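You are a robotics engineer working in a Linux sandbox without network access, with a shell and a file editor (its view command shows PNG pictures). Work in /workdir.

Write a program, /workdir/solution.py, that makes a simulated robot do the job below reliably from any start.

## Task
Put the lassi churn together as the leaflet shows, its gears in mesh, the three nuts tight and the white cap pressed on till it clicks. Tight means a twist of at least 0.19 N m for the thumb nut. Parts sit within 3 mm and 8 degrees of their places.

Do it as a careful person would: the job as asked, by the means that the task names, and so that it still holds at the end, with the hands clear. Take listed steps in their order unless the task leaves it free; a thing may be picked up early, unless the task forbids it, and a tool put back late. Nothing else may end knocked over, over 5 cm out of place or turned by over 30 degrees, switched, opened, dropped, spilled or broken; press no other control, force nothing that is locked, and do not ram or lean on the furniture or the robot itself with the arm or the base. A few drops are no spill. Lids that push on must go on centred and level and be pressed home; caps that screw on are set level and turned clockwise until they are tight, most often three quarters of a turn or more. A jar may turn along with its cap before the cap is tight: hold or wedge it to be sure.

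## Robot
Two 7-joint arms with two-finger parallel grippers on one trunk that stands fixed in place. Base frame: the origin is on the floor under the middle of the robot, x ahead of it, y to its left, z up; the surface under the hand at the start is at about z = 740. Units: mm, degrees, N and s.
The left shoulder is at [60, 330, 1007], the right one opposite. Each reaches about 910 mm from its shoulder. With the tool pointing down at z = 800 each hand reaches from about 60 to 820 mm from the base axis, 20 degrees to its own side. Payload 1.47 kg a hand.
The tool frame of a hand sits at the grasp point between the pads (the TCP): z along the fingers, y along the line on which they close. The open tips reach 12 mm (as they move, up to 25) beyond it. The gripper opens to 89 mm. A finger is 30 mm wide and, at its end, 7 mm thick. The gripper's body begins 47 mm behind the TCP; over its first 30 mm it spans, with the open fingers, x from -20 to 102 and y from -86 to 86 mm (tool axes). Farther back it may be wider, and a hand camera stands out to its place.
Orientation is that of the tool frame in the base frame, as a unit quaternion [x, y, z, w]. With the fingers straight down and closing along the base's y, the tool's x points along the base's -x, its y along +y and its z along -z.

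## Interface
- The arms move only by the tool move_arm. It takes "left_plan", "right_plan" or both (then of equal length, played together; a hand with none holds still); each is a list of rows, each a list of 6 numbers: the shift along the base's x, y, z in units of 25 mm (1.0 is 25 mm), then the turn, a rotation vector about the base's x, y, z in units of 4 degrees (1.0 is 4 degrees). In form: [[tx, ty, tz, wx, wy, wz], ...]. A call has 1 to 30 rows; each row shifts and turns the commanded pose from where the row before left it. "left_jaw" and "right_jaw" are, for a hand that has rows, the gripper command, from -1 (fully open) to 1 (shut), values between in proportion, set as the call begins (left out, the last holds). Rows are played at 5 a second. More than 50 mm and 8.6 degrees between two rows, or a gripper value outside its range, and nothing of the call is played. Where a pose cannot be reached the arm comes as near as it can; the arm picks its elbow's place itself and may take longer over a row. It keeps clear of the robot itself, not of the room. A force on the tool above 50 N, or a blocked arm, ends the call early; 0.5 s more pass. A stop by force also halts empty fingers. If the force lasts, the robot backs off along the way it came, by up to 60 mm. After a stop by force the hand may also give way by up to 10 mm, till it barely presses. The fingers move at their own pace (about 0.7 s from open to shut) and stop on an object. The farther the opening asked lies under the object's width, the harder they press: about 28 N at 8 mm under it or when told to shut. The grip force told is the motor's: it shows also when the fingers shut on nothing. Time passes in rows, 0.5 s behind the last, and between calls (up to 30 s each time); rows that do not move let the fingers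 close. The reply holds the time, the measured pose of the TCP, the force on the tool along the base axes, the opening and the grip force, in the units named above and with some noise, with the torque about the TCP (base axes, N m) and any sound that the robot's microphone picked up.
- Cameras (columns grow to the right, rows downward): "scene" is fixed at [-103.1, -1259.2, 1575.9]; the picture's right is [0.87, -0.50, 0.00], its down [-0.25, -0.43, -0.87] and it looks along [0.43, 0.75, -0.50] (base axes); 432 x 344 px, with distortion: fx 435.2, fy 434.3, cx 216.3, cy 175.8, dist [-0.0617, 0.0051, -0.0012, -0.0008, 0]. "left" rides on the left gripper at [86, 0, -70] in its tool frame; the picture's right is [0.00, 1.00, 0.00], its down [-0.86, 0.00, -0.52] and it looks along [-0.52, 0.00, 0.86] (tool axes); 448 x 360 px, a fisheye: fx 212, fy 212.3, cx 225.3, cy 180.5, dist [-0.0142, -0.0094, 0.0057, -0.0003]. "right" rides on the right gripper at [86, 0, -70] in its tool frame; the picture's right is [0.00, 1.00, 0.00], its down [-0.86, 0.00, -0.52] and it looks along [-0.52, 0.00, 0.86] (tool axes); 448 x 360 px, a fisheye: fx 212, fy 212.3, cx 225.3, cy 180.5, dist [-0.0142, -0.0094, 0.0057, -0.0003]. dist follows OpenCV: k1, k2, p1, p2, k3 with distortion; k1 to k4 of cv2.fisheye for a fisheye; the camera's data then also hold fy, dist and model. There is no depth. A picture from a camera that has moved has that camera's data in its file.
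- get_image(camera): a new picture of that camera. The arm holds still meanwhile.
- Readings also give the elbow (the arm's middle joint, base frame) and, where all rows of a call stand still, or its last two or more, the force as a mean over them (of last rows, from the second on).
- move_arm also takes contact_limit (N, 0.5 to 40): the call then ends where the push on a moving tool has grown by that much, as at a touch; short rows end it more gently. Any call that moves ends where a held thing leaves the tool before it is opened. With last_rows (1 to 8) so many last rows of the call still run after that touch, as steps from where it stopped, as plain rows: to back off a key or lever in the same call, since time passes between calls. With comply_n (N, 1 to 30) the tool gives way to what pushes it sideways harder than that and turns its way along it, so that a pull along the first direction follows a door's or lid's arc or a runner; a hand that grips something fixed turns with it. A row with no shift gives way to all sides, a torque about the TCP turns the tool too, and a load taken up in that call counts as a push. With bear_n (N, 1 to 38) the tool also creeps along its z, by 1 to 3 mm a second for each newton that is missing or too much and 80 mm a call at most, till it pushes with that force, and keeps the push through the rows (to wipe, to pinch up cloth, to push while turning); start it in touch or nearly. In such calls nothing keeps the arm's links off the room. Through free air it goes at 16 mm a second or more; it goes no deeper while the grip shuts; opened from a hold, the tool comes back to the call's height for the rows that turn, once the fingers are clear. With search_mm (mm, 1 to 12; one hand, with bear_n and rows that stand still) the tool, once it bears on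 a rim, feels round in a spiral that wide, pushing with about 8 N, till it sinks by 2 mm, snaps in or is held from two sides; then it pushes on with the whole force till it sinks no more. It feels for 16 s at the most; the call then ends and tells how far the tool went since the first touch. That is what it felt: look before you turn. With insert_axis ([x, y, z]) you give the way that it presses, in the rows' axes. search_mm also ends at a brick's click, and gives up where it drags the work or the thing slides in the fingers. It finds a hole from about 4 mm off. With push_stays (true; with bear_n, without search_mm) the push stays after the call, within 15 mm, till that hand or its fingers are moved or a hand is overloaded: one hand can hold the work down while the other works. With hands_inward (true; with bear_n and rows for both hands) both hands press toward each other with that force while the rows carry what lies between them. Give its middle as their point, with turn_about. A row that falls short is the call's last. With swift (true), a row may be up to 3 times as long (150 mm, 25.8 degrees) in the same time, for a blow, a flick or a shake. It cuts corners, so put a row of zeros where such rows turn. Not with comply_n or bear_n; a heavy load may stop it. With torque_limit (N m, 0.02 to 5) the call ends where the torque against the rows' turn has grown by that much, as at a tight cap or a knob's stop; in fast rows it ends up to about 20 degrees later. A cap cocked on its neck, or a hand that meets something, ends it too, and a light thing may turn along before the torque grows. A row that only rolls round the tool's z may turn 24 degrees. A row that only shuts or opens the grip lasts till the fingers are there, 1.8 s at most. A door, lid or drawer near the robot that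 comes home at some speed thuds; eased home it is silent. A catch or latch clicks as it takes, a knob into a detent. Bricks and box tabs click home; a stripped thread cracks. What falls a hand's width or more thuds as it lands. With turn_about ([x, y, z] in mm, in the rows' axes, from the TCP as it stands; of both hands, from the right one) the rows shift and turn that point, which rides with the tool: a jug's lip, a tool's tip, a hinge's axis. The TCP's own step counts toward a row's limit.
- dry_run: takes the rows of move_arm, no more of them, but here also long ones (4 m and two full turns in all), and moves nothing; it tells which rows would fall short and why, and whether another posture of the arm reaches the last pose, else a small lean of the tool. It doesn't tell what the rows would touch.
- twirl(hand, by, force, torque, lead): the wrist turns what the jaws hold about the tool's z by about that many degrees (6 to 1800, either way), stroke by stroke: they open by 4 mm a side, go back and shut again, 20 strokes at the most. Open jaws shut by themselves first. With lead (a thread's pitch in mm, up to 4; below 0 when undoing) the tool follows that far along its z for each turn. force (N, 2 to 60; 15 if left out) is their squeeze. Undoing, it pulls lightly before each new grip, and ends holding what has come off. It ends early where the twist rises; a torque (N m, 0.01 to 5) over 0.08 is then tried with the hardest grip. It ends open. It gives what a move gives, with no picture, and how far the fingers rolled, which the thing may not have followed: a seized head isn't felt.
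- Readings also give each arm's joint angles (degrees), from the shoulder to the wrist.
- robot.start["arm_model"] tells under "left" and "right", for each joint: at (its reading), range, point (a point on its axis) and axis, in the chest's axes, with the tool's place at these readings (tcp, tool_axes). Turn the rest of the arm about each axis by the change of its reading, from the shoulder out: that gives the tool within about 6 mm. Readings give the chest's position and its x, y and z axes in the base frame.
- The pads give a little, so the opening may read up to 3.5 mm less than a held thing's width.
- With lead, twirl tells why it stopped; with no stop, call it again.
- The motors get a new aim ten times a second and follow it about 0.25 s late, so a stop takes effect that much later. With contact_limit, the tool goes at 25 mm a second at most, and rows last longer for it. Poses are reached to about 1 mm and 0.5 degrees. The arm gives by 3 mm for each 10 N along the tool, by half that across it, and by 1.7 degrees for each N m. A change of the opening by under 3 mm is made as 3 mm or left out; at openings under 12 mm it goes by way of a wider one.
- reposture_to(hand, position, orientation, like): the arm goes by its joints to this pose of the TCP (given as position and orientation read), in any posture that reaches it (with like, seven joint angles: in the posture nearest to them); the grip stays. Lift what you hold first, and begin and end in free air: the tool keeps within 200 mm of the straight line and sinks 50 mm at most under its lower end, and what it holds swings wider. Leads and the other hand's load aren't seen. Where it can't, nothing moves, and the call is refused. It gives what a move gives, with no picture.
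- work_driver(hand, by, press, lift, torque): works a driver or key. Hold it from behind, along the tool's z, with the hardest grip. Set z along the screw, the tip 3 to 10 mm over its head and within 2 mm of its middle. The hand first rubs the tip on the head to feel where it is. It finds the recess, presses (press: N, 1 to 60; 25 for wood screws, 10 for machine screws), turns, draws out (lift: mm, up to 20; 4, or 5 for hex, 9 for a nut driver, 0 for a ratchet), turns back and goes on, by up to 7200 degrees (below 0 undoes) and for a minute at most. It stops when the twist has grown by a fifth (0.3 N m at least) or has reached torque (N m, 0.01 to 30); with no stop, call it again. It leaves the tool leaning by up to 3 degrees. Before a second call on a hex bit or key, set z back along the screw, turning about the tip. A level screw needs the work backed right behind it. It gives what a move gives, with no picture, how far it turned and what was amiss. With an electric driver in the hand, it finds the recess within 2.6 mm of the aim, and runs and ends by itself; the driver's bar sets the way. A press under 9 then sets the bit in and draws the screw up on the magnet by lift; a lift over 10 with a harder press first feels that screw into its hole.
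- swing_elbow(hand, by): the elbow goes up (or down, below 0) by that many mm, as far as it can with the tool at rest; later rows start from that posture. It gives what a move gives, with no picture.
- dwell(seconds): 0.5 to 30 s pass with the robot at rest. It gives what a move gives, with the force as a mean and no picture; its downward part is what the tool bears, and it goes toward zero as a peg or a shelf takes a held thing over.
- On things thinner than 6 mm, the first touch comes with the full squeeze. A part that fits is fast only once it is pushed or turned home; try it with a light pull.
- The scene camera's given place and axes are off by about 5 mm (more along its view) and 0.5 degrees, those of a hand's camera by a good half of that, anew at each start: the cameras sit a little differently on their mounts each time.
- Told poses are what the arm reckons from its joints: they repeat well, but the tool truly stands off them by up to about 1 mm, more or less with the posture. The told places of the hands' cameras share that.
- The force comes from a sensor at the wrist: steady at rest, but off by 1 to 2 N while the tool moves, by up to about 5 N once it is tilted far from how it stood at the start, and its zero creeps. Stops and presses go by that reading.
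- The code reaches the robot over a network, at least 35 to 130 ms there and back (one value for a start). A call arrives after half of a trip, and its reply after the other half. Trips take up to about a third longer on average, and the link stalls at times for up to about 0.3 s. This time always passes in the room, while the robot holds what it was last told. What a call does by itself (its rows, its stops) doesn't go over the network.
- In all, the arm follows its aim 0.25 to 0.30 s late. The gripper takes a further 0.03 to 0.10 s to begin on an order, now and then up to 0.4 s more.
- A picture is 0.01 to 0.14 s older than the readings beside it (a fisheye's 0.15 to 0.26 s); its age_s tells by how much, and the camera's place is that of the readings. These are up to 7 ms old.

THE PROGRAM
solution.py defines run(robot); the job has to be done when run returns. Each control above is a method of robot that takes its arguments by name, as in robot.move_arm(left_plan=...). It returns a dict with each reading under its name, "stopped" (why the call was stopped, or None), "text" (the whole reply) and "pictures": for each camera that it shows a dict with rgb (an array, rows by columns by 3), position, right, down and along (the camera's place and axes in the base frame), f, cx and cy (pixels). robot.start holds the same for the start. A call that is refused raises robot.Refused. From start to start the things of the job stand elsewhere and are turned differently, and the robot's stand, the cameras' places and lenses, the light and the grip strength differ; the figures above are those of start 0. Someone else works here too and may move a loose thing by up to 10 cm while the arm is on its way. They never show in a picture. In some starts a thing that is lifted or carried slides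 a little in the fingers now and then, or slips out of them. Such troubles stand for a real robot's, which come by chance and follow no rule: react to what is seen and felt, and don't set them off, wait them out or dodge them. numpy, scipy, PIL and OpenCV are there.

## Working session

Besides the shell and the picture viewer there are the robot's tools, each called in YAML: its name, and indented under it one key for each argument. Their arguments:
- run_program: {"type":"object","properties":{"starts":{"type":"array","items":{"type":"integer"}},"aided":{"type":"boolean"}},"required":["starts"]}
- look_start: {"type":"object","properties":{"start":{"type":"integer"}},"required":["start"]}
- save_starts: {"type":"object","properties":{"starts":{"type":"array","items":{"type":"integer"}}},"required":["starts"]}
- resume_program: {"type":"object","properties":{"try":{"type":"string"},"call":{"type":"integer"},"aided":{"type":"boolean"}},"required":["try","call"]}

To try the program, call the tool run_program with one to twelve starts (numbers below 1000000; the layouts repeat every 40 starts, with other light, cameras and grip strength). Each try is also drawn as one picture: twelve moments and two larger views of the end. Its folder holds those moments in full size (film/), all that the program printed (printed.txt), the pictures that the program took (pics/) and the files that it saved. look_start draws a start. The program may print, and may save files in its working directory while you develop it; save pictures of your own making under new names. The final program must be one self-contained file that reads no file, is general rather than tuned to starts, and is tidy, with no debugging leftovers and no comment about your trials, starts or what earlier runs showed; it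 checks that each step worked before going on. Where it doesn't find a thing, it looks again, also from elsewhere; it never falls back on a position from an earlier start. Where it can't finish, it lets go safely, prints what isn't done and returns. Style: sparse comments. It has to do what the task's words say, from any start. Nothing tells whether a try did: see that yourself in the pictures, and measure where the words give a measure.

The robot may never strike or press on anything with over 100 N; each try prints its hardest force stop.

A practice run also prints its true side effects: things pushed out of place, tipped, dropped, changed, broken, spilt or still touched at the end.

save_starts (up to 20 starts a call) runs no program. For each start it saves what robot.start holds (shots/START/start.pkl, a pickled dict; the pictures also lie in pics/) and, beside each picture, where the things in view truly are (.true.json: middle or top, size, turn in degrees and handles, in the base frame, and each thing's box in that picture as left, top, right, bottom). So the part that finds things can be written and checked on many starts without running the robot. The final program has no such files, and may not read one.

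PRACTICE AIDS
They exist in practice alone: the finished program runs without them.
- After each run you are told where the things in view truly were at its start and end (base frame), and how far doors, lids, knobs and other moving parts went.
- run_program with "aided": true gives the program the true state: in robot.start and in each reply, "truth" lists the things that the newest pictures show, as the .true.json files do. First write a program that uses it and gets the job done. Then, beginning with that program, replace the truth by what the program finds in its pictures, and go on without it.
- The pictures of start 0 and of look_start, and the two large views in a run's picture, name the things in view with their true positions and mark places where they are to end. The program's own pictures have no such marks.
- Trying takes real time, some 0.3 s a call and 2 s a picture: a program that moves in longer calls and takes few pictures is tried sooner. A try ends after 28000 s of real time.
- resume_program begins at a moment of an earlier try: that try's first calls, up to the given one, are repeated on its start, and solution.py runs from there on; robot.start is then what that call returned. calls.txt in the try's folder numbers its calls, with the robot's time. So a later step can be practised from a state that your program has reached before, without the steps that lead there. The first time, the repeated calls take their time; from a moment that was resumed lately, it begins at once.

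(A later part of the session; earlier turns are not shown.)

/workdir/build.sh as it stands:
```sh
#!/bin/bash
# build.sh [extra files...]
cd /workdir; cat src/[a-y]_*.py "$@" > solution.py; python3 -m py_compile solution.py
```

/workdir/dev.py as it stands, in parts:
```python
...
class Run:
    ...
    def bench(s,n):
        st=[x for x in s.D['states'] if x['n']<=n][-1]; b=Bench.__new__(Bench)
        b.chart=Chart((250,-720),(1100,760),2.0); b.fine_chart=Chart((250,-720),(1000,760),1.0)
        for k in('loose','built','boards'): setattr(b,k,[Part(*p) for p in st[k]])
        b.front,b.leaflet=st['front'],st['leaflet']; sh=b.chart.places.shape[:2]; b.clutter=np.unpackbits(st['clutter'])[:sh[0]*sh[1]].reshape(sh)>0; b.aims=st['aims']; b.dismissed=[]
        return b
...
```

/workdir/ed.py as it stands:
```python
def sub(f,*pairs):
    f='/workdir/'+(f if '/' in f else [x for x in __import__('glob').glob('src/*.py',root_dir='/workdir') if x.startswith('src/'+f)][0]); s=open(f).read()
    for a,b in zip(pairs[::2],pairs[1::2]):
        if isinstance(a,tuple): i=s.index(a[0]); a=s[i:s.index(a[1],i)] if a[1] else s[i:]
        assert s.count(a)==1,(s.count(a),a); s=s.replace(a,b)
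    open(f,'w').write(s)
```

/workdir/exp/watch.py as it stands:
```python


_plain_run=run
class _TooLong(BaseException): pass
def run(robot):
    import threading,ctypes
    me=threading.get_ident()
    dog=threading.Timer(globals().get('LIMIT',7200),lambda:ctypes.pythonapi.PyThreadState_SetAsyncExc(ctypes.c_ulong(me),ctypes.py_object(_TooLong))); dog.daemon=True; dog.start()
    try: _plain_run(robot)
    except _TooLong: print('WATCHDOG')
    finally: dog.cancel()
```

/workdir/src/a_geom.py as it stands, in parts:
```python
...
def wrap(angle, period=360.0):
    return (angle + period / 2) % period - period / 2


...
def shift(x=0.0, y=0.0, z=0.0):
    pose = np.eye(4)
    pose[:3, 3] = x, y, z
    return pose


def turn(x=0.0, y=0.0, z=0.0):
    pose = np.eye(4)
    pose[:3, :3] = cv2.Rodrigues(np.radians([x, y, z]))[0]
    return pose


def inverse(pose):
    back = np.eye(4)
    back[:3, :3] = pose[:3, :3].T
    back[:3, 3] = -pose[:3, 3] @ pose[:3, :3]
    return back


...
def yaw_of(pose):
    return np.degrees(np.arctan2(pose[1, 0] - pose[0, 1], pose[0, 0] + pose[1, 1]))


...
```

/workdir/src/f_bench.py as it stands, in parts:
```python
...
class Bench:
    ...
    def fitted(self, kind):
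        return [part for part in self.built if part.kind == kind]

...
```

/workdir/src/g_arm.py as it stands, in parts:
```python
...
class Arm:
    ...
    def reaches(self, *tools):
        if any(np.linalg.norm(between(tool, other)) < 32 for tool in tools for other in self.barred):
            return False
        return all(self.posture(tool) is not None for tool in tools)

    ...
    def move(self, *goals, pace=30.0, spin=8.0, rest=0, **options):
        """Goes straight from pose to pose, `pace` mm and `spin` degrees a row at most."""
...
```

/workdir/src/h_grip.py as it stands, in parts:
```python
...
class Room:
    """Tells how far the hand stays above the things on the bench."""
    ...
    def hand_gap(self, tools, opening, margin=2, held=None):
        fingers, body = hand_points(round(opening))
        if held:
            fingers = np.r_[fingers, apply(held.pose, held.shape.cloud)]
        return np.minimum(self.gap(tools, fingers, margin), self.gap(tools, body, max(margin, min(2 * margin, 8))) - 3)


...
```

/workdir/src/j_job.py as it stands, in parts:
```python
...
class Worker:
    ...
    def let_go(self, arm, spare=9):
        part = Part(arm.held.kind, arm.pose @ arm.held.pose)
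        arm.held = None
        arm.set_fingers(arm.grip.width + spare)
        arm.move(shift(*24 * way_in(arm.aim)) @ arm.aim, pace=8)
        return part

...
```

View /workdir/runs/031_start191/film.png

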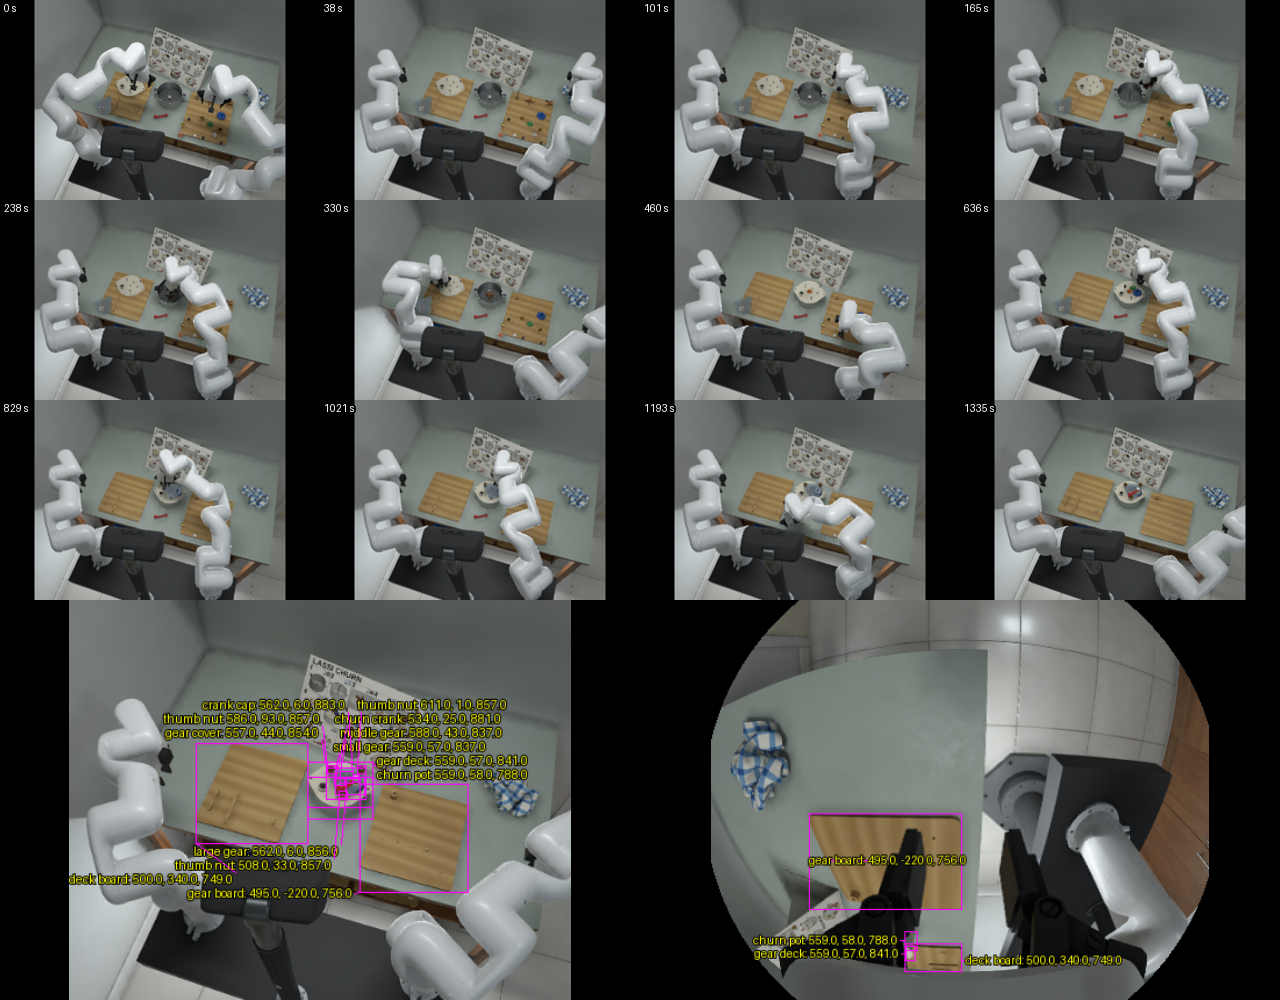

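```bash
cd /workdir && python - <<'E'
from ed import sub
sub('j_', """            else:
                seat = shift(*seat[:3, 3]) @ turn(z=yaw_of(self.let_go(arm).pose))
""", """            else:
                if kind == 'crank':
                    self.turn_crank(arm)
                seat = shift(*seat[:3, 3]) @ turn(z=yaw_of(self.let_go(arm).pose))
""",
"    def tighten(self, arm):", '''    def turn_crank(self, arm):
        """Turns the crank, and the gears with it, square to the deck as the leaflet draws it."""
        crank = arm.aim @ arm.held.pose
        angle = wrap(yaw_of(self.bench.fitted('deck')[0].pose) - yaw_of(crank), 90)
        goal = crank @ turn(z=angle) @ inverse(arm.held.pose)
        if abs(angle) > 3 and Room(self.bench).hand_gap(goal, arm.opening + 9) > 0.5 and arm.reaches(goal):
            arm.move(goal, spin=3, torque_limit=0.15)

    def tighten(self, arm):''')
E
python mkdrop.py 17 16:small_gear@30,spacer2@45,nut1@60,cap@40 19:middle_gear@40,spacer1@20,nut2@30,crank@50 23:large_gear@50,spacer3@60,nut3@45,cap@75 28:small_gear@60,cover@50,nut1@20,cap@15 34:deck@150,middle_gear@10,large_gear@130,cover@130,crank@20 36:small_gear@130,spacer1@70,spacer2@35,nut2@70,crank@130,cap@130 30:shaft@10,middle_gear@130,nut1@130 31:star1@30,large_gear@20 39:sleeve@35,cover@20 22:star2@45,deck@50; echo "MOST_SURVEYS=3" >> exp/drop.py; ./build.sh && python lint.py; ./build.sh exp/trace.py exp/drop.py exp/watch.py; python -c "import solution"; cat src/e_find.py
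```

```text
unused arg let_go self
unused arg measure_held self
unused arg prove_tight self
143 2328
# ---------------------------------------------------------------- finding things

# Radius of the patch of colour that a part makes on a chart.
PATCH = {'star': 26, 'sleeve': 11, 'cap': 9, 'small gear': 16, 'middle gear': 19, 'large gear': 28, 'spacer': 8, 'nut': 12}
WHITE = 'sleeve', 'cap'
GREY = 'table steel white cream glass black'


def stencil(chart, layer, outline, yaws, count=1, border=8.0, contrast=1.0):
    """Where an outline covers most of a layer and its border least, as (score, level pose), the best first."""
    half = int((np.linalg.norm(outline, axis=1).max() + border) / chart.cell) + 4
    scores = []
    for yaw in yaws:
        inside = np.zeros((2 * half + 1,) * 2, np.uint8)
        cv2.fillPoly(inside, [np.int32(np.round(apply(turn(z=yaw), lifted(outline, 0))[:, 1::-1] / chart.cell)) + half], 1)
        gap = ndimage.distance_transform_edt(1 - inside) * chart.cell
        around = (gap > 3) & (gap <= 3 + border)
        scores.append(cv2.filter2D(layer, -1, np.float32(inside / inside.sum() - contrast * around / around.sum())))
    best, found = np.max(scores, axis=0), []
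    for _ in range(count):
        cell = np.unravel_index(np.argmax(best), best.shape)
        found.append((float(best[cell]), shift(*chart.places[cell]) @ turn(z=yaws[np.argmax([s[cell] for s in scores])])))
        best[np.linalg.norm(chart.places - chart.places[cell], axis=2) < 1.7 * np.linalg.norm(outline, axis=1).mean()] = -1
    return found


def spots(kind, chart, views, heights, bare):
    """Patches like this part's with bare ground around them, as (score, point), the best first."""
    found = []
    for z in heights:
        (layer,), _ = chart.lay(views, z, lambda view: [view.mask(PAINT[kind])])
        if kind == 'crank':
            patches = stencil(chart, layer, block(84, 16, 0, 0).outline, np.arange(0, 180, 12), 4)
        else:
            patches = stencil(chart, layer * (bare > 0.2), disc(PATCH[kind], 0, 0).outline, [0], 12, contrast=1.5)
        for score, pose in patches:
            point = apply(pose, z * UP)
            found.append((score * min(1, chart.at(bare, point) / 0.55) * (1.6 if kind == 'star' else 1), point))
    found.sort(key=lambda spot: -spot[0])
    return [(score, point) for k, (score, point) in enumerate(found)
            if score > 0.12 and all(apart(point, other) > 1.5 * PATCH.get(kind, 25) for _, other in found[:k])]


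def patch_rays(kind, view, point):
    """Sight lines near a point that show the part's colour, and how surely they do."""
    weights = view.mask(TINT[kind]) * view.clear
    pixels = np.argwhere(weights > 0.35)
    rays = view.rays(pixels[:, ::-1])
    near = np.linalg.norm(np.cross(rays, point - view.pose[:3, 3]), axis=1) < SHAPES[kind].radius + (15 if kind == 'crank' else 5)
    return rays[near], weights[tuple(pixels[near].T)]


def middle_of_patch(kind, views, point):
    """Where the sight lines through the middles of the part's patches meet."""
    for _ in range(3):
        normal, pull = 0.004 * np.eye(3), 0.004 * point
        for view in views:
            rays, weights = patch_rays(kind, view, point)
            if len(rays):
                eye, ray = view.pose[:3, 3], unit(weights @ rays)
                normal += np.eye(3) - np.outer(ray, ray)
                pull += eye - ray * (ray @ eye)
        point = np.linalg.solve(normal, pull)
    return point


def guesses(kind, views, middle):
    """Poses whose silhouettes are centred on a point, those first that stay within the patches and fill them."""
    poses, shape = np.array(attitudes(kind)), SHAPES[kind]
    points = np.einsum('kij,nj->kni', poses[:, :3, :3], shape.bulk - shape.middle)
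    normal, pull = 0.05 * np.eye(3), np.zeros((len(poses), 3))
    for view in views:
        across = np.linalg.svd((middle - view.pose[:3, 3])[None])[2][1:]
        cells = np.sort(np.round(points @ across.T / 4) @ [1, 1j], axis=1)
        first = np.diff(cells, axis=1, prepend=1e3) != 0
        centre = 4 * (cells * first).sum(axis=1) / first.sum(axis=1)
        normal += across.T @ across
        pull += np.c_[centre.real, centre.imag] @ across
    places = middle - pull @ np.linalg.inv(normal)
    poses[:, :3, 3], points = places - poses[:, :3, :3] @ shape.middle, points[:, :150] + places[:, None]
    scores = np.zeros(len(poses))
    for view in views:
        pixels, rays = np.float32(view.project(points)), patch_rays(kind, view, middle)[0]
        scale = view.focal[0] / np.linalg.norm(middle - view.pose[:3, 3])
        scores += sample(cv2.GaussianBlur(view.mask(TINT[kind]), (0, 0), 1.5 * scale), pixels).mean(axis=1)
        marks = np.float32(view.project(view.pose[:3, 3] + np.random.default_rng(0).permutation(rays)[:50]))
        for mark in marks:
            scores += np.exp(-np.square(pixels - mark).sum(axis=2).min(axis=1) / (4 * scale) ** 2) / len(marks)
    return poses[np.argsort(-scores)]


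def overlap(kind, pose, view):
    """How well the part's silhouette and its patch of colour coincide, from 0 to 1."""
    shape, eye, back = SHAPES[kind], view.pose[:3, 3], inverse(pose)
    middle = apply(pose, shape.middle)
    size = 1.2 * shape.radius * view.focal[0] / np.linalg.norm(middle - eye)
    pixels = view.project(middle) + size * np.dstack(np.mgrid[-1:1:36j, -1:1:36j])
    covered = shape.hit(apply(back, eye), apply(back, eye + view.rays(pixels).reshape(-1, 3)), True).reshape(36, 36)
    clear, mask = (np.clip(sample(image, pixels), 0, 1) for image in (view.clear, view.mask(TINT[kind])))
    return (clear * covered * mask).sum() / ((clear * np.maximum(covered, mask)).sum() + 1)


def bore_shade(shape, pose, view):
    """Above zero if the bore is dark where the view looks into it, below zero if it is not."""
    bore, total = shape.bores[0], 0.0
    for z, sense in (bore.z0, -1), (bore.z1, 1):
        facing_eye = sense * unit(apply(inverse(pose), view.pose[:3, 3]) - z * UP)[2]
        if not shape.contains((z + sense) * UP):
            rings = polar(np.arange(0, 360, 30), np.array([[0.4 * bore.circle[1]], [0.75 * shape.girth]])) + z * UP
            within, around = np.median(sample(view.tones, view.project(apply(pose, rings)))[..., 0], axis=1)
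            total += np.clip(4 * facing_eye - 0.6, 0, 1) * np.clip((around - within) / 0.12 - 1, -1, 1)
    return total


def attitudes(kind):
    """Ways in which a part may be lying."""
    if kind == 'crank':
        return [turn(z=yaw) @ turn(y=pitch) @ turn(x=roll) for yaw in range(0, 360, 6) for pitch in (-22, -8, 0, 9, 22)
                for roll in (0, 20, -20, 55, -55, 90, -90, 115, -115, 180)]
    period, step = (360 / TEETH[kind], 90 / TEETH[kind]) if kind in TEETH else (PERIOD.get(kind, 1), 12)
    tilts = (0, 14, 28) if kind == 'star' else (0, 20, 38, 58, 90) if kind in REVERSIBLE else (0, 18, 36, 58, 90, 118, 150, 180)
    return [turn(*polar(way, tilt)) @ turn(z=yaw) for tilt in tilts
            for way in np.arange(0, 360, 360 if tilt % 180 == 0 else 45 if tilt < 25 else 24) for yaw in np.arange(0, period, step)]


def reversed_pose(kind, pose):
    return pose @ shift(z=2 * SHAPES[kind].middle[2]) @ turn(x=180)


def best_of(trials):
    return max(trials, key=lambda trial: trial[1])


def refit(part, views, slack, others=(), spread=2.0):
    """The pose, near the one expected, at which a part agrees best with the views, and how well it does."""
    starts = [shift(*step) @ part.pose for step in np.r_[np.zeros((1, 3)), polar(np.arange(0, 360, 90), spread)]]
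    colour = None if part.kind in (*WHITE, 'deck') else part.colour
    return best_of(fit(part.shape, start, views, slack, colour, others, (2, 1, 0.5), part.pose) for start in starts)


def evidence(shape, pose, views, colour, others=()):
    """How well a silhouette agrees with the views, and how many inner edges the shape explains."""
    outlines = [o for o in (Outline(shape, pose, view, colour, others) for view in views) if len(o.points) > 10]
    if not outlines:
        return 0.0
    agreement, inner = np.concatenate([o.agreement(pose) for o in outlines]), np.concatenate([o.sides == 0 for o in outlines])
    return float((agreement - 0.17 * inner).sum() / ((~inner).sum() + 5))


def squared(kind, pose, views, turns, others=()):
    """The pose turned by that one of the turns at which the faint edges of the part's square show best."""
    slips = np.array(list(itertools.product(np.arange(-1.5, 1.6, 0.5), repeat=2)))[:, None]

    def contrast(trial, view):
        outline = Outline(SHAPES[kind], trial, view, None, others)
        on_square = abs(abs(outline.points[:, :2]).max(axis=1) - 4.2) < 0.3
        points, directions = outline.points[on_square], outline.directions[on_square]
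        if len(points) < 10:
            return 0.0
        pixels = view.project(apply(trial, points))
        across = unit(view.project(apply(trial, points + 0.1 * directions)) - pixels)[:, ::-1] * [-0.8, 0.8]
        slopes = sample(view.tones, pixels + across + slips) - sample(view.tones, pixels - across + slips)
        edge = np.unique(np.cross(points, directions).round(1) + 0.0, axis=0, return_inverse=True)[1].ravel()
        return sum(np.linalg.norm(slopes[:, edge == k].sum(axis=1), axis=1) for k in set(edge)).max() / np.sqrt(len(points))

    return max((pose @ turn(z=angle) for angle in turns), key=lambda trial: sum(contrast(trial, view) for view in views))


def recognise(kind, views, point, ground):
    """The pose of a part that lies near a point, and how well it agrees with the views; ground gives heights."""
    shape, colour = SHAPES[kind], None if kind in WHITE else TINT[kind]
    middle = middle_of_patch(kind, views, point)
    poses = guesses(kind, views, middle)

    def settled(pose, slack, reaches):
        pose, _ = fit(shape, pose, views, slack, colour, reaches=reaches)
        filled = np.mean([overlap(kind, pose, view) for view in views])
        score = evidence(shape, pose, views, colour)
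        if colour:
            score += 0.5 * filled
        else:
            shade = np.mean([bore_shade(shape, pose, view) for view in views])
            score = score * np.sqrt(shape.girth / 11) + min(filled, 0.42) + 0.2 * min(shade, 0.4) - 0.22
        cloud = apply(pose, shape.cloud)
        afloat = max((cloud[:, 2] - ground(cloud, 3)).min(), (ground(cloud, -3) - cloud[:, 2]).max())
        return pose, score - 0.015 * np.clip(afloat - 2, 0, 12)

    def polished(starts, slack):
        reaches = (5, 2.5, 1.2) if shape.radius > 40 else (2.5, 1.2)
        trials = sorted((settled(pose, slack, reaches) for pose in starts), key=lambda trial: -trial[1])
        return best_of(settled(pose, slack, (1.2, 0.6)) for pose, _ in trials[:3])

    flat = [shift(z=z - apply(pose, shape.cloud)[:, 2].min()) @ pose for sense in (1, -1)
            for pose in poses[sense * poses[:, 2, 2] > 0.999][:4] for z in {float(ground(middle, grow)) for grow in (-4, 4)}]
    leaning = polished(poses[:30], (4, 4, 4, 15, 15, 15))
    for _ in range(2):
        about = leaning[0] @ shift(*shape.solids[0].middle)
        starts = [about @ flip @ turn(*lean) @ inverse(about) @ leaning[0]
                  for flip in (turn(), turn(x=180)) for lean in np.r_[np.zeros((1, 3)), polar(np.arange(0, 360, 60), 14)]]
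        leaning = best_of([leaning, polished(starts, (4, 4, 4, 15, 15, 15))])
    pose, score = polished(flat + [level(leaning[0])], (4, 4, 1, 0.1, 0.1, 8))
    sink = min((ground(middle, grow) - apply(pose, shape.cloud)[:, 2].min() for grow in (-4, 4)), key=abs)
    pose, score = best_of([(shift(z=sink * (abs(sink) < 3.5)) @ pose, score + 0.03 + 0.6 / shape.radius), leaning])
    if kind in ('small gear', 'large gear'):
        pose = squared(kind, pose, views, np.arange(0, 180, 360 / TEETH[kind]))
    return reversed_pose(kind, pose) if kind in REVERSIBLE and pose[2, 2] < 0 else pose, score


def edge_scores(shape, pose, places, views, others):
    """For a shape in this attitude on each of some neighbouring places, how much of its outline lies along edges."""
    total, count, typical = np.zeros(len(places)), 5, shift(*places.mean(axis=0)) @ pose
    for view in views:
        outline = Outline(shape, typical, view, None, others)
        points, directions = outline.points[::3], outline.directions[::3]
        run = view.project(apply(typical, points + directions)) - view.project(apply(typical, points))
        pixels = view.project(places[:, None] + apply(pose, np.r_[shape.bulk[:10], points]))
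        x, y = np.moveaxis(np.int32(np.clip(pixels + 0.5, 0, np.array(view.rgb.shape[1::-1]) - 1)), 2, 0)
        edges = view.creases[np.int32(np.round(bearing(run.T) / 22.5)) % 8, y[:, 10:], x[:, 10:]].sum(axis=1)
        total += edges * (1 - view.masks['wood'][y[:, :10], x[:, :10]].mean(axis=1))
        count += len(points) / np.sqrt(outline.share + 1e-3)
    return total / count


def scan(kind, views, places, others):
    """Finds a grey part that lies on one of these places by its edges; returns its pose and how well it agrees."""
    shape, found, trials = SHAPES[kind], [], [(np.eye(4), 0.0)]
    if kind == 'shaft':
        poses = [turn(z=yaw) @ turn(y=LYING_SHAFT) for yaw in range(0, 180, 6)]
    else:
        poses = [turn()] + [turn(z=yaw) @ turn(y=90) for yaw in range(0, 180, 15)]
    poses = [shift(*-apply(pose, shape.middle)[:2], -apply(pose, shape.hull)[:, 2].min()) @ pose for pose in poses]
    tiles = np.floor(places[:, :2] / 50) @ [1, 1j]
    for tile in (places[tiles == number] for number in np.unique(tiles)):
        near = facing(views, tile.mean(axis=0), 3)
        for pose in poses:
            scores = edge_scores(shape, pose, tile, near, others)
            found.append((scores.max(), tile[np.argmax(scores)], pose, near))
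    for _, place, pose, near in sorted(found, key=lambda entry: -entry[0])[:24]:
        for yaw, slide in itertools.product((0, 180), (-8, 0, 8)) if kind == 'shaft' else [(0, 0)]:
            trial, _ = fit(shape, shift(*place) @ turn(z=yaw) @ pose @ shift(z=slide), near, (4, 4, 1, 1.5, 1.5, 5), None, others)
            bulk = apply(trial, shape.bulk[:60])
            grey = [(view.shows(bulk, others) * sample(view.mask(GREY), view.project(bulk[None]))).mean() for view in near]
            trials.append((trial, evidence(shape, trial, near, None, others) * np.clip(sum(sorted(grey)[-2:]) / 1.2, 0, 1)))
    return best_of(trials)


def find_plate(kind, chart, views, allowed, z):
    """The pose of the deck or the cover, and how well it agrees with the views."""
    def looks(view):
        return [view.mask(PAINT[kind])] if kind == 'deck' else [view.mask('glass steel white'), view.mask('glass steel white blend')]

    shape, trials = SHAPES[kind], []
    for layer in np.float32(chart.lay(views, z, looks)[0] * allowed(chart.places)):
        starts = [stencil(chart, layer, shape.solids[0].outline, np.arange(first, first + 60, 5))[0] for first in range(0, 360, 60)]
        for _, start in sorted(starts, key=lambda found: -found[0])[:3]:
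            near = facing(views, apply(start, z * UP), 3)
            pose, _ = fit(shape, shift(z=z) @ start, near, (6, 6, 5, 5, 5, 5), PAINT.get(kind), reaches=(7, 4, 2))
            trials.append(fit(shape, pose, near, (4, 4, 4, 5, 5, 3), reaches=(3, 1.5, 0.7)))
    return best_of(trials)


def turned_by_ears(pose, views, turns):
    """The pot's pose, turned by one of the turns if its ears show clearly better there."""
    def support(angle):
        trial = pose @ turn(z=angle)
        outlines = [o for o in (Outline(SHAPES['pot'], trial, view) for view in views) if len(o.points) > 10]
        return sum((o.agreement(trial) - 0.2)[abs(o.points[:, 0]) > 84].sum() for o in outlines) + 5 * (angle == 0)

    return pose @ turn(z=max(turns, key=support))


def find_pot(chart, views, allowed):
    """The pose of the open pot, and how well it agrees with the views."""
    shape, slack = SHAPES['pot'], (8, 8, 0.5, 0.1, 0.1, 5)

    def edginess(view):
        slope = np.hypot(*np.gradient(view.tones[..., 0]))
        return [slope / (slope + 0.03), view.mask('steel glass black')]

    (edges, steel), _ = chart.lay(views, TABLE + RIM, edginess)
    radius = np.hypot(*np.mgrid[-48:49, -48:49]) * chart.cell
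    rim, beside, within = (zone / zone.sum() for zone in (abs(radius - 80) < 3, abs(abs(radius - 80) - 10) < 4, radius < 76))
    scores = cv2.filter2D(edges, -1, rim - beside) + 0.15 * cv2.filter2D(steel, -1, within) - ~allowed(chart.places)
    pose = shift(*chart.places[np.unravel_index(np.argmax(scores), scores.shape)], TABLE)
    views = facing(views, apply(pose, RIM * UP), 3)
    pose, _ = fit(shape, pose, views, slack, reaches=(6, 3, 1.5))
    pose, score = fit(shape, turned_by_ears(pose, views, range(180)), views, slack, reaches=(1.5, 0.7))
    return shift(*pose[:2, 3], TABLE) @ turn(z=yaw_of(pose)), score


def find_boards(chart, views):
    (layer,), _ = chart.lay(views, BOARD, lambda view: [view.mask('wood')])
    found = stencil(chart, layer, block(322, 288, 0, 0).outline, np.arange(-20, 21, 2.0), 2, border=15)
    boards = []
    for kind, (_, pose) in zip(('gear board', 'deck board'), sorted(found, key=lambda f: f[1][1, 3])):
        pose = shift(z=BOARD) @ pose
        pose, _ = fit(SHAPES[kind], pose, facing(views, pose[:3, 3], 4), (5, 5, 0.1, 0.01, 0.01, 2), 'wood', reaches=(5, 2))
        boards.append(Part(kind, pose))
    return boards


def facing(views, point, count):
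    """The views that show a point best."""
    def merit(view):
        eye = view.pose[:3, 3]
        return view.shows(point + polar(np.arange(0, 360, 45), 40)).mean() * (eye[2] - point[2]) / np.linalg.norm(eye - point) ** 3
    return sorted(views, key=merit)[::-1][:count]
```

run_program:
  starts: [16,19,23,28,34,36,30,31,39,22]
  aided: true

```text
start 16: the program ran to its end; ended at 2016 s after 1228 calls; force stops 0; side effects: none; picture: runs/032_start16/film.png
truly, at the start (base frame, mm): churn pot middle [576.0, 15.0, 788.0], turned 169.0 degrees; whisk shaft middle [660.0, -170.0, 801.0], turned -90.0 degrees; whisk star middle [755.0, -273.0, 747.0], turned 2.0 degrees; whisk star middle [747.0, -382.0, 747.0], turned 54.0 degrees; whisk sleeve middle [485.0, -382.0, 758.0], turned -98.0 degrees; gear deck middle [608.0, 312.0, 772.0], turned -88.0 degrees; small gear middle [461.0, -176.0, 757.0], turned -102.0 degrees; middle gear middle [525.0, -154.0, 757.0], turned 90.0 degrees; large gear middle [563.0, -362.0, 776.0], turned -14.0 degrees; cover spacer middle [463.0, -317.0, 758.0], turned -157.0 degrees; cover spacer middle [412.0, -314.0, 758.0], turned 41.0 degrees; cover spacer middle [590.0, -297.0, 758.0], turned -134.0 degrees; gear cover middle [427.0, 443.0, 762.0], turned -171.0 degrees; churn crank middle [423.0, 190.0, 769.0], turned 62.0 degrees; thumb nut middle [375.0, -259.0, 749.0], turned -57.0 degrees; thumb nut middle [480.0, -237.0, 757.0], turned -23.0 degrees
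truly, at the end (base frame, mm): churn pot middle [575.0, 15.0, 788.0], turned 168.0 degrees; gear deck middle [575.0, 15.0, 841.0], turned 168.0 degrees; small gear middle [575.0, 15.0, 837.0], turned -11.0 degrees; middle gear middle [553.0, -10.0, 837.0], turned 114.0 degrees; large gear middle [525.0, 26.0, 856.0], turned -10.0 degrees; cover spacer middle [567.0, 70.0, 838.0], turned 34.0 degrees; cover spacer middle [603.0, -21.0, 838.0], turned -138.0 degrees; gear cover middle [563.0, 20.0, 854.0], turned 168.0 degrees; churn crank middle [532.0, 60.0, 880.0], turned 80.0 degrees; thumb nut middle [507.0, -19.0, 857.0], turned -62.0 degrees; thumb nut middle [602.0, -22.0, 857.0], turned 76.0 degrees; thumb nut middle [567.0, 70.0, 857.0], turned 132.0 degrees; crank cap middle [569.0, -26.0, 858.0], turned 102.0 degrees; deck board middle [536.0, 309.0, 749.0], turned -88.0 degrees; gear board middle [545.0, -270.0, 756.0], turned -90.0 degrees
Stopped: the cap could not be fitted
Not fitted: cap.

start 19: the program ran to its end; ended at 1596 s after 974 calls; force stops 0; side effects: none; picture: runs/032_start19/film.png
truly, at the start (base frame, mm): churn pot middle [508.0, 109.0, 788.0], turned -19.0 degrees; whisk shaft middle [660.0, -70.0, 801.0], turned -90.0 degrees; whisk star middle [760.0, -192.0, 747.0], turned -157.0 degrees; whisk star middle [649.0, -278.0, 757.0], turned 7.0 degrees; whisk sleeve middle [503.0, -248.0, 758.0], turned 162.0 degrees; gear deck middle [617.0, 396.0, 772.0], turned -92.0 degrees; small gear middle [592.0, -45.0, 757.0], turned -42.0 degrees; middle gear middle [401.0, -87.0, 757.0], turned 75.0 degrees; large gear middle [370.0, -292.0, 772.0], turned -99.0 degrees; cover spacer middle [590.0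, -232.0, 758.0], turned 78.0 degrees; cover spacer middle [523.0, -290.0, 758.0], turned -94.0 degrees; cover spacer middle [505.0, -203.0, 758.0], turned 58.0 degrees; gear cover middle [424.0, 538.0, 762.0], turned 79.0 degrees; churn crank middle [492.0, 294.0, 766.0], turned 85.0 degrees; thumb nut middle [437.0, -235.0, 757.0], turned 90.0 degrees; thumb nut middle [536.0, -84.0, 757.0], turned -103.0 degrees
truly, at the end (base frame, mm): churn pot middle [509.0, 109.0, 788.0], turned -19.0 degrees; gear deck middle [509.0, 109.0, 841.0], turned 161.0 degrees; small gear middle [509.0, 109.0, 837.0], turned 81.0 degrees; middle gear middle [484.0, 87.0, 837.0], turned 49.0 degrees; large gear middle [461.0, 126.0, 856.0], turned -102.0 degrees; cover spacer middle [532.0, 69.0, 838.0], turned 77.0 degrees; gear cover middle [497.0, 115.0, 854.0], turned 161.0 degrees; churn crank middle [468.0, 159.0, 881.0], turned 78.0 degrees; thumb nut middle [507.0, 165.0, 857.0], turned 83.0 degrees; thumb nut middle [437.0, 83.0, 857.0], turned -132.0 degrees; thumb nut middle [531.0, 70.0, 857.0], turned -178.0 degrees; crank cap middle [461.0, 126.0, 883.0], turned 160.0 degrees; deck board middle [545.0, 398.0, 749.0], turned -92.0 degrees
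The churn is put together.

start 23: the program ran to its end; ended at 1082 s after 675 calls; force stops 0; side effects: none; picture: runs/032_start23/film.png
truly, at the start (base frame, mm): churn pot middle [564.0, 47.0, 788.0], turned -91.0 degrees; whisk shaft middle [660.0, -120.0, 801.0], turned -90.0 degrees; whisk star middle [657.0, -188.0, 757.0], turned 156.0 degrees; whisk star middle [673.0, -293.0, 757.0], turned -106.0 degrees; whisk sleeve middle [504.0, -302.0, 758.0], turned -37.0 degrees; gear deck middle [622.0, 340.0, 772.0], turned -90.0 degrees; small gear middle [372.0, -265.0, 752.0], turned -52.0 degrees; middle gear middle [555.0, -216.0, 757.0], turned 169.0 degrees; large gear middle [565.0, -137.0, 776.0], turned -2.0 degrees; cover spacer middle [382.0, -63.0, 748.0], turned -125.0 degrees; cover spacer middle [505.0, -341.0, 758.0], turned 116.0 degrees; cover spacer middle [609.0, -341.0, 758.0], turned 55.0 degrees; gear cover middle [424.0, 456.0, 767.0], turned 0.0 degrees; churn crank middle [410.0, 195.0, 762.0], turned -106.0 degrees; thumb nut middle [448.0, -160.0, 757.0], turned -54.0 degrees; thumb nut middle [427.0, -258.0, 757.0], turned -91.0 degrees
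truly, at the end (base frame, mm): churn pot middle [563.0, 50.0, 788.0], turned -89.0 degrees; gear deck middle [563.0, 49.0, 841.0], turned -90.0 degrees; small gear middle [563.0, 50.0, 837.0], turned -82.0 degrees; middle gear middle [592.0, 34.0, 837.0], turned -153.0 degrees; large gear middle [564.0, -2.0, 856.0], turned -1.0 degrees; cover spacer middle [976.0, -430.0, 747.0], turned -69.0 degrees; cover spacer middle [593.0, 84.0, 838.0], turned 115.0 degrees; cover spacer middle [612.0, -10.0, 838.0], turned 92.0 degrees; gear cover middle [424.0, 456.0, 767.0], turned 0.0 degrees; churn crank middle [410.0, 195.0, 762.0], turned -106.0 degrees; thumb nut middle [448.0, -160.0, 757.0], turned -54.0 degrees; thumb nut middle [427.0, -258.0, 757.0], turned -91.0 degrees; thumb nut middle [438.0, -107.0, 757.0], turned -141.0 degrees; crank cap middle [579.0, -285.0, 758.0], turned 2.0 degrees; deck board middle [550.0, 340.0, 749.0], turned -90.0 degrees
Stopped: the spacer could not be fitted
Not fitted: spacer, cover, nut, nut, nut, crank, cap.

start 28: the program ran to its end; ended at 1368 s after 861 calls; force stops 0; side effects: none; picture: runs/032_start28/film.png
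truly, at the start (base frame, mm): churn pot middle [615.0, -39.0, 788.0], turned -90.0 degrees; whisk shaft middle [660.0, -220.0, 801.0], turned -90.0 degrees; whisk star middle [743.0, -319.0, 747.0], turned -53.0 degrees; whisk star middle [674.0, -441.0, 757.0], turned 115.0 degrees; whisk sleeve middle [491.0, -180.0, 758.0], turned -176.0 degrees; gear deck middle [606.0, 272.0, 772.0], turned -90.0 degrees; small gear middle [598.0, -188.0, 757.0], turned -60.0 degrees; middle gear middle [377.0, -219.0, 754.0], turned -158.0 degrees; large gear middle [573.0, -308.0, 776.0], turned 78.0 degrees; cover spacer middle [501.0, -303.0, 758.0], turned -2.0 degrees; cover spacer middle [547.0, -210.0, 758.0], turned -103.0 degrees; cover spacer middle [373.0, -271.0, 748.0], turned -65.0 degrees; gear cover middle [445.0, 347.0, 766.0], turned -90.0 degrees; churn crank middle [391.0, -71.0, 756.0], turned -73.0 degrees; thumb nut middle [456.0, -313.0, 757.0], turned 95.0 degrees; thumb nut middle [467.0, -259.0, 757.0], turned -75.0 degrees
truly, at the end (base frame, mm): churn pot middle [614.0, -40.0, 788.0], turned -91.0 degrees; gear deck middle [614.0, -39.0, 841.0], turned -91.0 degrees; small gear middle [614.0, -39.0, 837.0], turned 22.0 degrees; middle gear middle [642.0, -56.0, 837.0], turned -30.0 degrees; large gear middle [613.0, -90.0, 856.0], turned 93.0 degrees; cover spacer middle [644.0, -5.0, 838.0], turned -24.0 degrees; cover spacer middle [660.0, -100.0, 838.0], turned -14.0 degrees; cover spacer middle [561.0, -59.0, 838.0], turned -67.0 degrees; gear cover middle [583.0, -2.0, 854.0], turned -93.0 degrees; churn crank middle [391.0, -71.0, 756.0], turned -73.0 degrees; thumb nut middle [456.0, -313.0, 757.0], turned 95.0 degrees; thumb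 nut middle [467.0, -259.0, 757.0], turned -75.0 degrees; thumb nut middle [376.0, -383.0, 749.0], turned 66.0 degrees; crank cap middle [542.0, -408.0, 758.0], turned 144.0 degrees; gear board middle [545.0, -320.0, 756.0], turned -90.0 degrees; deck board middle [534.0, 272.0, 749.0], turned -90.0 degrees
Stopped: the cover could not be fitted
Not fitted: cover, nut, nut, nut, crank, cap.

start 34: the program ran to its end; ended at 661 s after 362 calls; force stops 0; side effects: none; picture: runs/032_start34/film.png
truly, at the start (base frame, mm): churn pot middle [632.0, 8.0, 788.0], turned -12.0 degrees; whisk shaft middle [710.0, -170.0, 801.0], turned -90.0 degrees; whisk star middle [768.0, -258.0, 754.0], turned -144.0 degrees; whisk star middle [801.0, -376.0, 747.0], turned -14.0 degrees; whisk sleeve middle [519.0, -306.0, 758.0], turned 178.0 degrees; gear deck middle [658.0, 275.0, 772.0], turned -90.0 degrees; small gear middle [612.0, -148.0, 757.0], turned -104.0 degrees; middle gear middle [424.0, -121.0, 752.0], turned -20.0 degrees; large gear middle [659.0, -277.0, 776.0], turned -151.0 degrees; cover spacer middle [444.0, -230.0, 758.0], turned -172.0 degrees; cover spacer middle [595.0, -279.0, 758.0], turned -50.0 degrees; cover spacer middle [479.0, -114.0, 748.0], turned 119.0 degrees; gear cover middle [471.0, 369.0, 766.0], turned -98.0 degrees; churn crank middle [475.0, 185.0, 766.0], turned -159.0 degrees; thumb nut middle [661.0, -148.0, 757.0], turned 70.0 degrees; thumb nut middle [560.0, -176.0, 758.0], turned -93.0 degrees
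truly, at the end (base frame, mm): churn pot middle [632.0, 8.0, 788.0], turned -12.0 degrees; whisk shaft middle [632.0, 8.0, 795.0], turned -104.0 degrees; whisk star middle [632.0, 9.0, 777.0], turned -104.0 degrees; whisk star middle [632.0, 8.0, 807.0], turned -15.0 degrees; whisk sleeve middle [633.0, 8.0, 792.0], turned 177.0 degrees; gear deck middle [652.0, 180.0, 804.0], turned -87.0 degrees; middle gear middle [424.0, -121.0, 752.0], turned -20.0 degrees; large gear middle [659.0, -277.0, 776.0], turned -151.0 degrees; cover spacer middle [444.0, -230.0, 758.0], turned -172.0 degrees; cover spacer middle [595.0, -279.0, 758.0], turned -50.0 degrees; gear cover middle [471.0, 369.0, 766.0], turned -98.0 degrees; churn crank middle [475.0, 185.0, 766.0], turned -159.0 degrees; thumb nut middle [560.0, -176.0, 758.0], turned -93.0 degrees; thumb nut middle [530.0, -367.0, 757.0], turned -36.0 degrees; crank cap middle [403.0, -297.0, 748.0], turned 154.0 degrees; deck board middle [586.0, 275.0, 749.0], turned -90.0 degrees
Stopped: the deck could not be fitted
Not fitted: deck, small gear, middle gear, large gear, spacer, spacer, spacer, cover, nut, nut, nut, crank, cap.

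start 36: the program ran to its end; ended at 2045 s after 1238 calls; force stops 0; side effects: none; picture: runs/032_start36/film.png
truly, at the start (base frame, mm): churn pot middle [662.0, 65.0, 788.0], turned -90.0 degrees; whisk shaft middle [710.0, -120.0, 801.0], turned -90.0 degrees; whisk star middle [780.0, -194.0, 752.0], turned 179.0 degrees; whisk star middle [759.0, -329.0, 756.0], turned -87.0 degrees; whisk sleeve middle [447.0, -348.0, 758.0], turned 144.0 degrees; gear deck middle [663.0, 360.0, 772.0], turned -90.0 degrees; small gear middle [650.0, -84.0, 757.0], turned 163.0 degrees; middle gear middle [597.0, -193.0, 757.0], turned -23.0 degrees; large gear middle [622.0, -268.0, 776.0], turned 1.0 degrees; cover spacer middle [436.0, -262.0, 758.0], turned -95.0 degrees; cover spacer middle [574.0, -92.0, 758.0], turned 70.0 degrees; cover spacer middle [565.0, -344.0, 758.0], turned 35.0 degrees; gear cover middle [472.0, 490.0, 764.0], turned 18.0 degrees; churn crank middle [496.0, 231.0, 766.0], turned -21.0 degrees; thumb nut middle [438.0, -96.0, 757.0], turned -156.0 degrees; thumb nut middle [526.0, -353.0, 757.0], turned 9.0 degrees
truly, at the end (base frame, mm): churn pot middle [577.0, 52.0, 788.0], turned -89.0 degrees; whisk shaft middle [577.0, 52.0, 795.0], turned -91.0 degrees; gear deck middle [577.0, 51.0, 841.0], turned -89.0 degrees; small gear middle [577.0, 51.0, 837.0], turned -92.0 degrees; middle gear middle [606.0, 35.0, 837.0], turned -18.0 degrees; large gear middle [578.0, 0.0, 856.0], turned 7.0 degrees; cover spacer middle [525.0, 30.0, 838.0], turned -96.0 degrees; cover spacer middle [626.0, -8.0, 838.0], turned -157.0 degrees; cover spacer middle [606.0, 86.0, 838.0], turned 92.0 degrees; gear cover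 middle [575.0, 38.0, 854.0], turned -89.0 degrees; churn crank middle [544.0, -5.0, 881.0], turned -173.0 degrees; thumb nut middle [525.0, 30.0, 857.0], turned -161.0 degrees; thumb nut middle [626.0, -8.0, 857.0], turned -82.0 degrees; thumb nut middle [606.0, 86.0, 857.0], turned -133.0 degrees; crank cap middle [578.0, 0.0, 883.0], turned 77.0 degrees; deck board middle [591.0, 360.0, 749.0], turned -90.0 degrees
The churn is put together.

start 30: the program ran to its end; ended at 609 s after 247 calls; force stops 0; side effects: none; picture: runs/032_start30/film.png
truly, at the start (base frame, mm): churn pot middle [554.0, 11.0, 788.0], turned -91.0 degrees; whisk shaft middle [610.0, -170.0, 801.0], turned -90.0 degrees; whisk star middle [681.0, -262.0, 752.0], turned 101.0 degrees; whisk star middle [636.0, -380.0, 757.0], turned -100.0 degrees; whisk sleeve middle [397.0, -329.0, 758.0], turned 106.0 degrees; gear deck middle [563.0, 308.0, 772.0], turned -89.0 degrees; small gear middle [361.0, -116.0, 753.0], turned -31.0 degrees; middle gear middle [329.0, -359.0, 755.0], turned -90.0 degrees; large gear middle [525.0, -350.0, 776.0], turned -90.0 degrees; cover spacer middle [480.0, -157.0, 758.0], turned -19.0 degrees; cover spacer middle [513.0, -191.0, 758.0], turned -152.0 degrees; cover spacer middle [383.0, -408.0, 758.0], turned -31.0 degrees; gear cover middle [347.0, 247.0, 758.0], turned -24.0 degrees; churn crank middle [384.0, 79.0, 756.0], turned 8.0 degrees; thumb nut middle [343.0, -259.0, 757.0], turned 119.0 degrees; thumb nut middle [503.0, -271.0, 757.0], turned -13.0 degrees
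truly, at the end (base frame, mm): churn pot middle [554.0, 11.0, 789.0], turned -91.0 degrees; whisk shaft middle [570.0, -30.0, 784.0], turned -28.0 degrees; whisk star middle [681.0, -262.0, 752.0], turned 101.0 degrees; whisk star middle [636.0, -380.0, 757.0], turned -100.0 degrees; whisk sleeve middle [397.0, -329.0, 758.0], turned 106.0 degrees; gear deck middle [563.0, 308.0, 772.0], turned -89.0 degrees; small gear middle [361.0, -116.0, 753.0], turned -31.0 degrees; middle gear middle [329.0, -359.0, 755.0], turned -90.0 degrees; large gear middle [525.0, -350.0, 776.0], turned -90.0 degrees; cover spacer middle [480.0, -157.0, 758.0], turned -19.0 degrees; cover spacer middle [513.0, -191.0, 758.0], turned -152.0 degrees; cover spacer middle [383.0, -408.0, 758.0], turned -31.0 degrees; gear cover middle [347.0, 247.0, 758.0], turned -24.0 degrees; churn crank middle [384.0, 79.0, 756.0], turned 8.0 degrees; thumb nut middle [343.0, -259.0, 757.0], turned 119.0 degrees; thumb nut middle [503.0, -271.0, 757.0], turned -13.0 degrees
Stopped: the shaft could not be fitted
Not fitted: shaft, star, sleeve, star, deck, small gear, middle gear, large gear, spacer, spacer, spacer, cover, nut, nut, nut, crank, cap.

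start 31: the program ran to its end; ended at 2783 s after 1241 calls; force stops 0; side effects: none; picture: runs/032_start31/film.png
truly, at the start (base frame, mm): churn pot middle [559.0, 56.0, 788.0], turned -85.0 degrees; whisk shaft middle [610.0, -120.0, 801.0], turned -90.0 degrees; whisk star middle [610.0, -205.0, 757.0], turned -90.0 degrees; whisk star middle [634.0, -335.0, 757.0], turned -121.0 degrees; whisk sleeve middle [380.0, -284.0, 758.0], turned -77.0 degrees; gear deck middle [572.0, 340.0, 772.0], turned -90.0 degrees; small gear middle [321.0, -82.0, 752.0], turned -129.0 degrees; middle gear middle [447.0, -243.0, 758.0], turned -67.0 degrees; large gear middle [525.0, -300.0, 776.0], turned -90.0 degrees; cover spacer middle [342.0, -221.0, 758.0], turned 149.0 degrees; cover spacer middle [440.0, -106.0, 758.0], turned 39.0 degrees; cover spacer middle [340.0, -333.0, 758.0], turned -53.0 degrees; gear cover middle [383.0, 461.0, 767.0], turned -174.0 degrees; churn crank middle [412.0, 72.0, 756.0], turned 120.0 degrees; thumb nut middle [425.0, -312.0, 757.0], turned -27.0 degrees; thumb nut middle [471.0, -185.0, 757.0], turned 96.0 degrees
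truly, at the end (base frame, mm): churn pot middle [558.0, 56.0, 788.0], turned -85.0 degrees; whisk shaft middle [568.0, 11.0, 786.0], turned -71.0 degrees; whisk star middle [559.0, 14.0, 752.0], turned 127.0 degrees; whisk star middle [558.0, 57.0, 775.0], turned -87.0 degrees; whisk sleeve middle [557.0, 57.0, 791.0], turned -64.0 degrees; gear deck middle [572.0, 340.0, 772.0], turned -90.0 degrees; small gear middle [321.0, -82.0, 752.0], turned -129.0 degrees; middle gear middle [446.0, -243.0, 757.0], turned -65.0 degrees; large gear middle [525.0, -300.0, 776.0], turned -90.0 degrees; cover spacer middle [342.0, -221.0, 758.0], turned 149.0 degrees; cover spacer middle [440.0, -106.0, 758.0], turned 39.0 degrees; cover spacer middle [340.0, -333.0, 758.0], turned -53.0 degrees; gear cover middle [383.0, 461.0, 767.0], turned -174.0 degrees; churn crank middle [412.0, 72.0, 756.0], turned 120.0 degrees; thumb nut middle [425.0, -312.0, 757.0], turned -27.0 degrees; thumb nut middle [471.0, -185.0, 757.0], turned 96.0 degrees
Stopped: the star could not be fitted
Not fitted: star, deck, small gear, middle gear, large gear, spacer, spacer, spacer, cover, nut, nut, nut, crank, cap.

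start 39: the program ran to its end; ended at 1289 s after 793 calls; force stops 0; side effects: none; picture: runs/032_start39/film.png
truly, at the start (base frame, mm): churn pot middle [558.0, 55.0, 788.0], turned 22.0 degrees; whisk shaft middle [710.0, -120.0, 801.0], turned -90.0 degrees; whisk star middle [783.0, -225.0, 752.0], turned 72.0 degrees; whisk star middle [710.0, -305.0, 757.0], turned -90.0 degrees; whisk sleeve middle [459.0, -85.0, 758.0], turned -174.0 degrees; gear deck middle [653.0, 359.0, 772.0], turned -89.0 degrees; small gear middle [504.0, -321.0, 757.0], turned 160.0 degrees; middle gear middle [586.0, -138.0, 757.0], turned -105.0 degrees; large gear middle [584.0, -303.0, 776.0], turned 26.0 degrees; cover spacer middle [513.0, -278.0, 758.0], turned -120.0 degrees; cover spacer middle [565.0, -204.0, 758.0], turned -123.0 degrees; cover spacer middle [650.0, -143.0, 758.0], turned 159.0 degrees; gear cover middle [460.0, 425.0, 766.0], turned -10.0 degrees; churn crank middle [424.0, 262.0, 762.0], turned -6.0 degrees; thumb nut middle [510.0, -123.0, 757.0], turned 44.0 degrees; thumb nut middle [425.0, -228.0, 749.0], turned 87.0 degrees
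truly, at the end (base frame, mm): churn pot middle [557.0, 58.0, 788.0], turned 23.0 degrees; gear deck middle [557.0, 59.0, 841.0], turned -158.0 degrees; small gear middle [557.0, 59.0, 837.0], turned -157.0 degrees; middle gear middle [554.0, 26.0, 837.0], turned -152.0 degrees; large gear middle [511.0, 39.0, 856.0], turned 104.0 degrees; cover spacer middle [520.0, 99.0, 838.0], turned -124.0 degrees; cover spacer middle [601.0, 43.0, 838.0], turned -101.0 degrees; cover spacer middle [520.0, -8.0, 838.0], turned 167.0 degrees; gear cover middle [560.0, 83.0, 863.0], turned -11.0 degrees; churn crank middle [424.0, 262.0, 762.0], turned -6.0 degrees; thumb nut middle [510.0, -123.0, 757.0], turned 44.0 degrees; thumb nut middle [425.0, -228.0, 749.0], turned 87.0 degrees; thumb nut middle [467.0, -182.0, 757.0], turned 150.0 degrees; crank cap middle [437.0, -122.0, 758.0], turned -22.0 degrees; deck board middle [581.0, 358.0, 749.0], turned -89.0 degrees
Stopped: the cover could not be fitted
Not fitted: cover, nut, nut, nut, crank, cap.

start 22: the program ran to its end; ended at 661 s after 357 calls; force stops 0; side effects: none; picture: runs/032_start22/film.png
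truly, at the start (base frame, mm): churn pot middle [636.0, 105.0, 788.0], turned -89.0 degrees; whisk shaft middle [710.0, -70.0, 801.0], turned -90.0 degrees; whisk star middle [719.0, -165.0, 757.0], turned 38.0 degrees; whisk star middle [783.0, -303.0, 752.0], turned -96.0 degrees; whisk sleeve middle [575.0, -183.0, 758.0], turned 87.0 degrees; gear deck middle [656.0, 432.0, 772.0], turned -91.0 degrees; small gear middle [630.0, -70.0, 757.0], turned -90.0 degrees; middle gear middle [630.0, -150.0, 757.0], turned -90.0 degrees; large gear middle [625.0, -250.0, 776.0], turned -90.0 degrees; cover spacer middle [427.0, -281.0, 748.0], turned -21.0 degrees; cover spacer middle [588.0, -27.0, 758.0], turned 174.0 degrees; cover spacer middle [561.0, -300.0, 758.0], turned 164.0 degrees; gear cover middle [474.0, 549.0, 768.0], turned 158.0 degrees; churn crank middle [455.0, 319.0, 766.0], turned -99.0 degrees; thumb nut middle [506.0, -109.0, 757.0], turned -29.0 degrees; thumb nut middle [436.0, -150.0, 757.0], turned 58.0 degrees
truly, at the end (base frame, mm): churn pot middle [531.0, 98.0, 788.0], turned -89.0 degrees; whisk shaft middle [531.0, 98.0, 795.0], turned -88.0 degrees; whisk star middle [532.0, 98.0, 777.0], turned 92.0 degrees; whisk star middle [559.0, 58.0, 752.0], turned -85.0 degrees; whisk sleeve middle [532.0, 98.0, 792.0], turned 87.0 degrees; gear deck middle [656.0, 432.0, 772.0], turned -91.0 degrees; small gear middle [630.0, -70.0, 757.0], turned -90.0 degrees; middle gear middle [630.0, -150.0, 757.0], turned -90.0 degrees; large gear middle [625.0, -250.0, 776.0], turned -90.0 degrees; cover spacer middle [427.0, -281.0, 748.0], turned -21.0 degrees; cover spacer middle [588.0, -27.0, 758.0], turned 174.0 degrees; cover spacer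 middle [561.0, -300.0, 758.0], turned 164.0 degrees; gear cover middle [474.0, 549.0, 768.0], turned 158.0 degrees; churn crank middle [455.0, 319.0, 766.0], turned -99.0 degrees; thumb nut middle [506.0, -109.0, 757.0], turned -29.0 degrees; thumb nut middle [436.0, -150.0, 757.0], turned 58.0 degrees
Stopped: the star could not be fitted
Not fitted: star, deck, small gear, middle gear, large gear, spacer, spacer, spacer, cover, nut, nut, nut, crank, cap.
```

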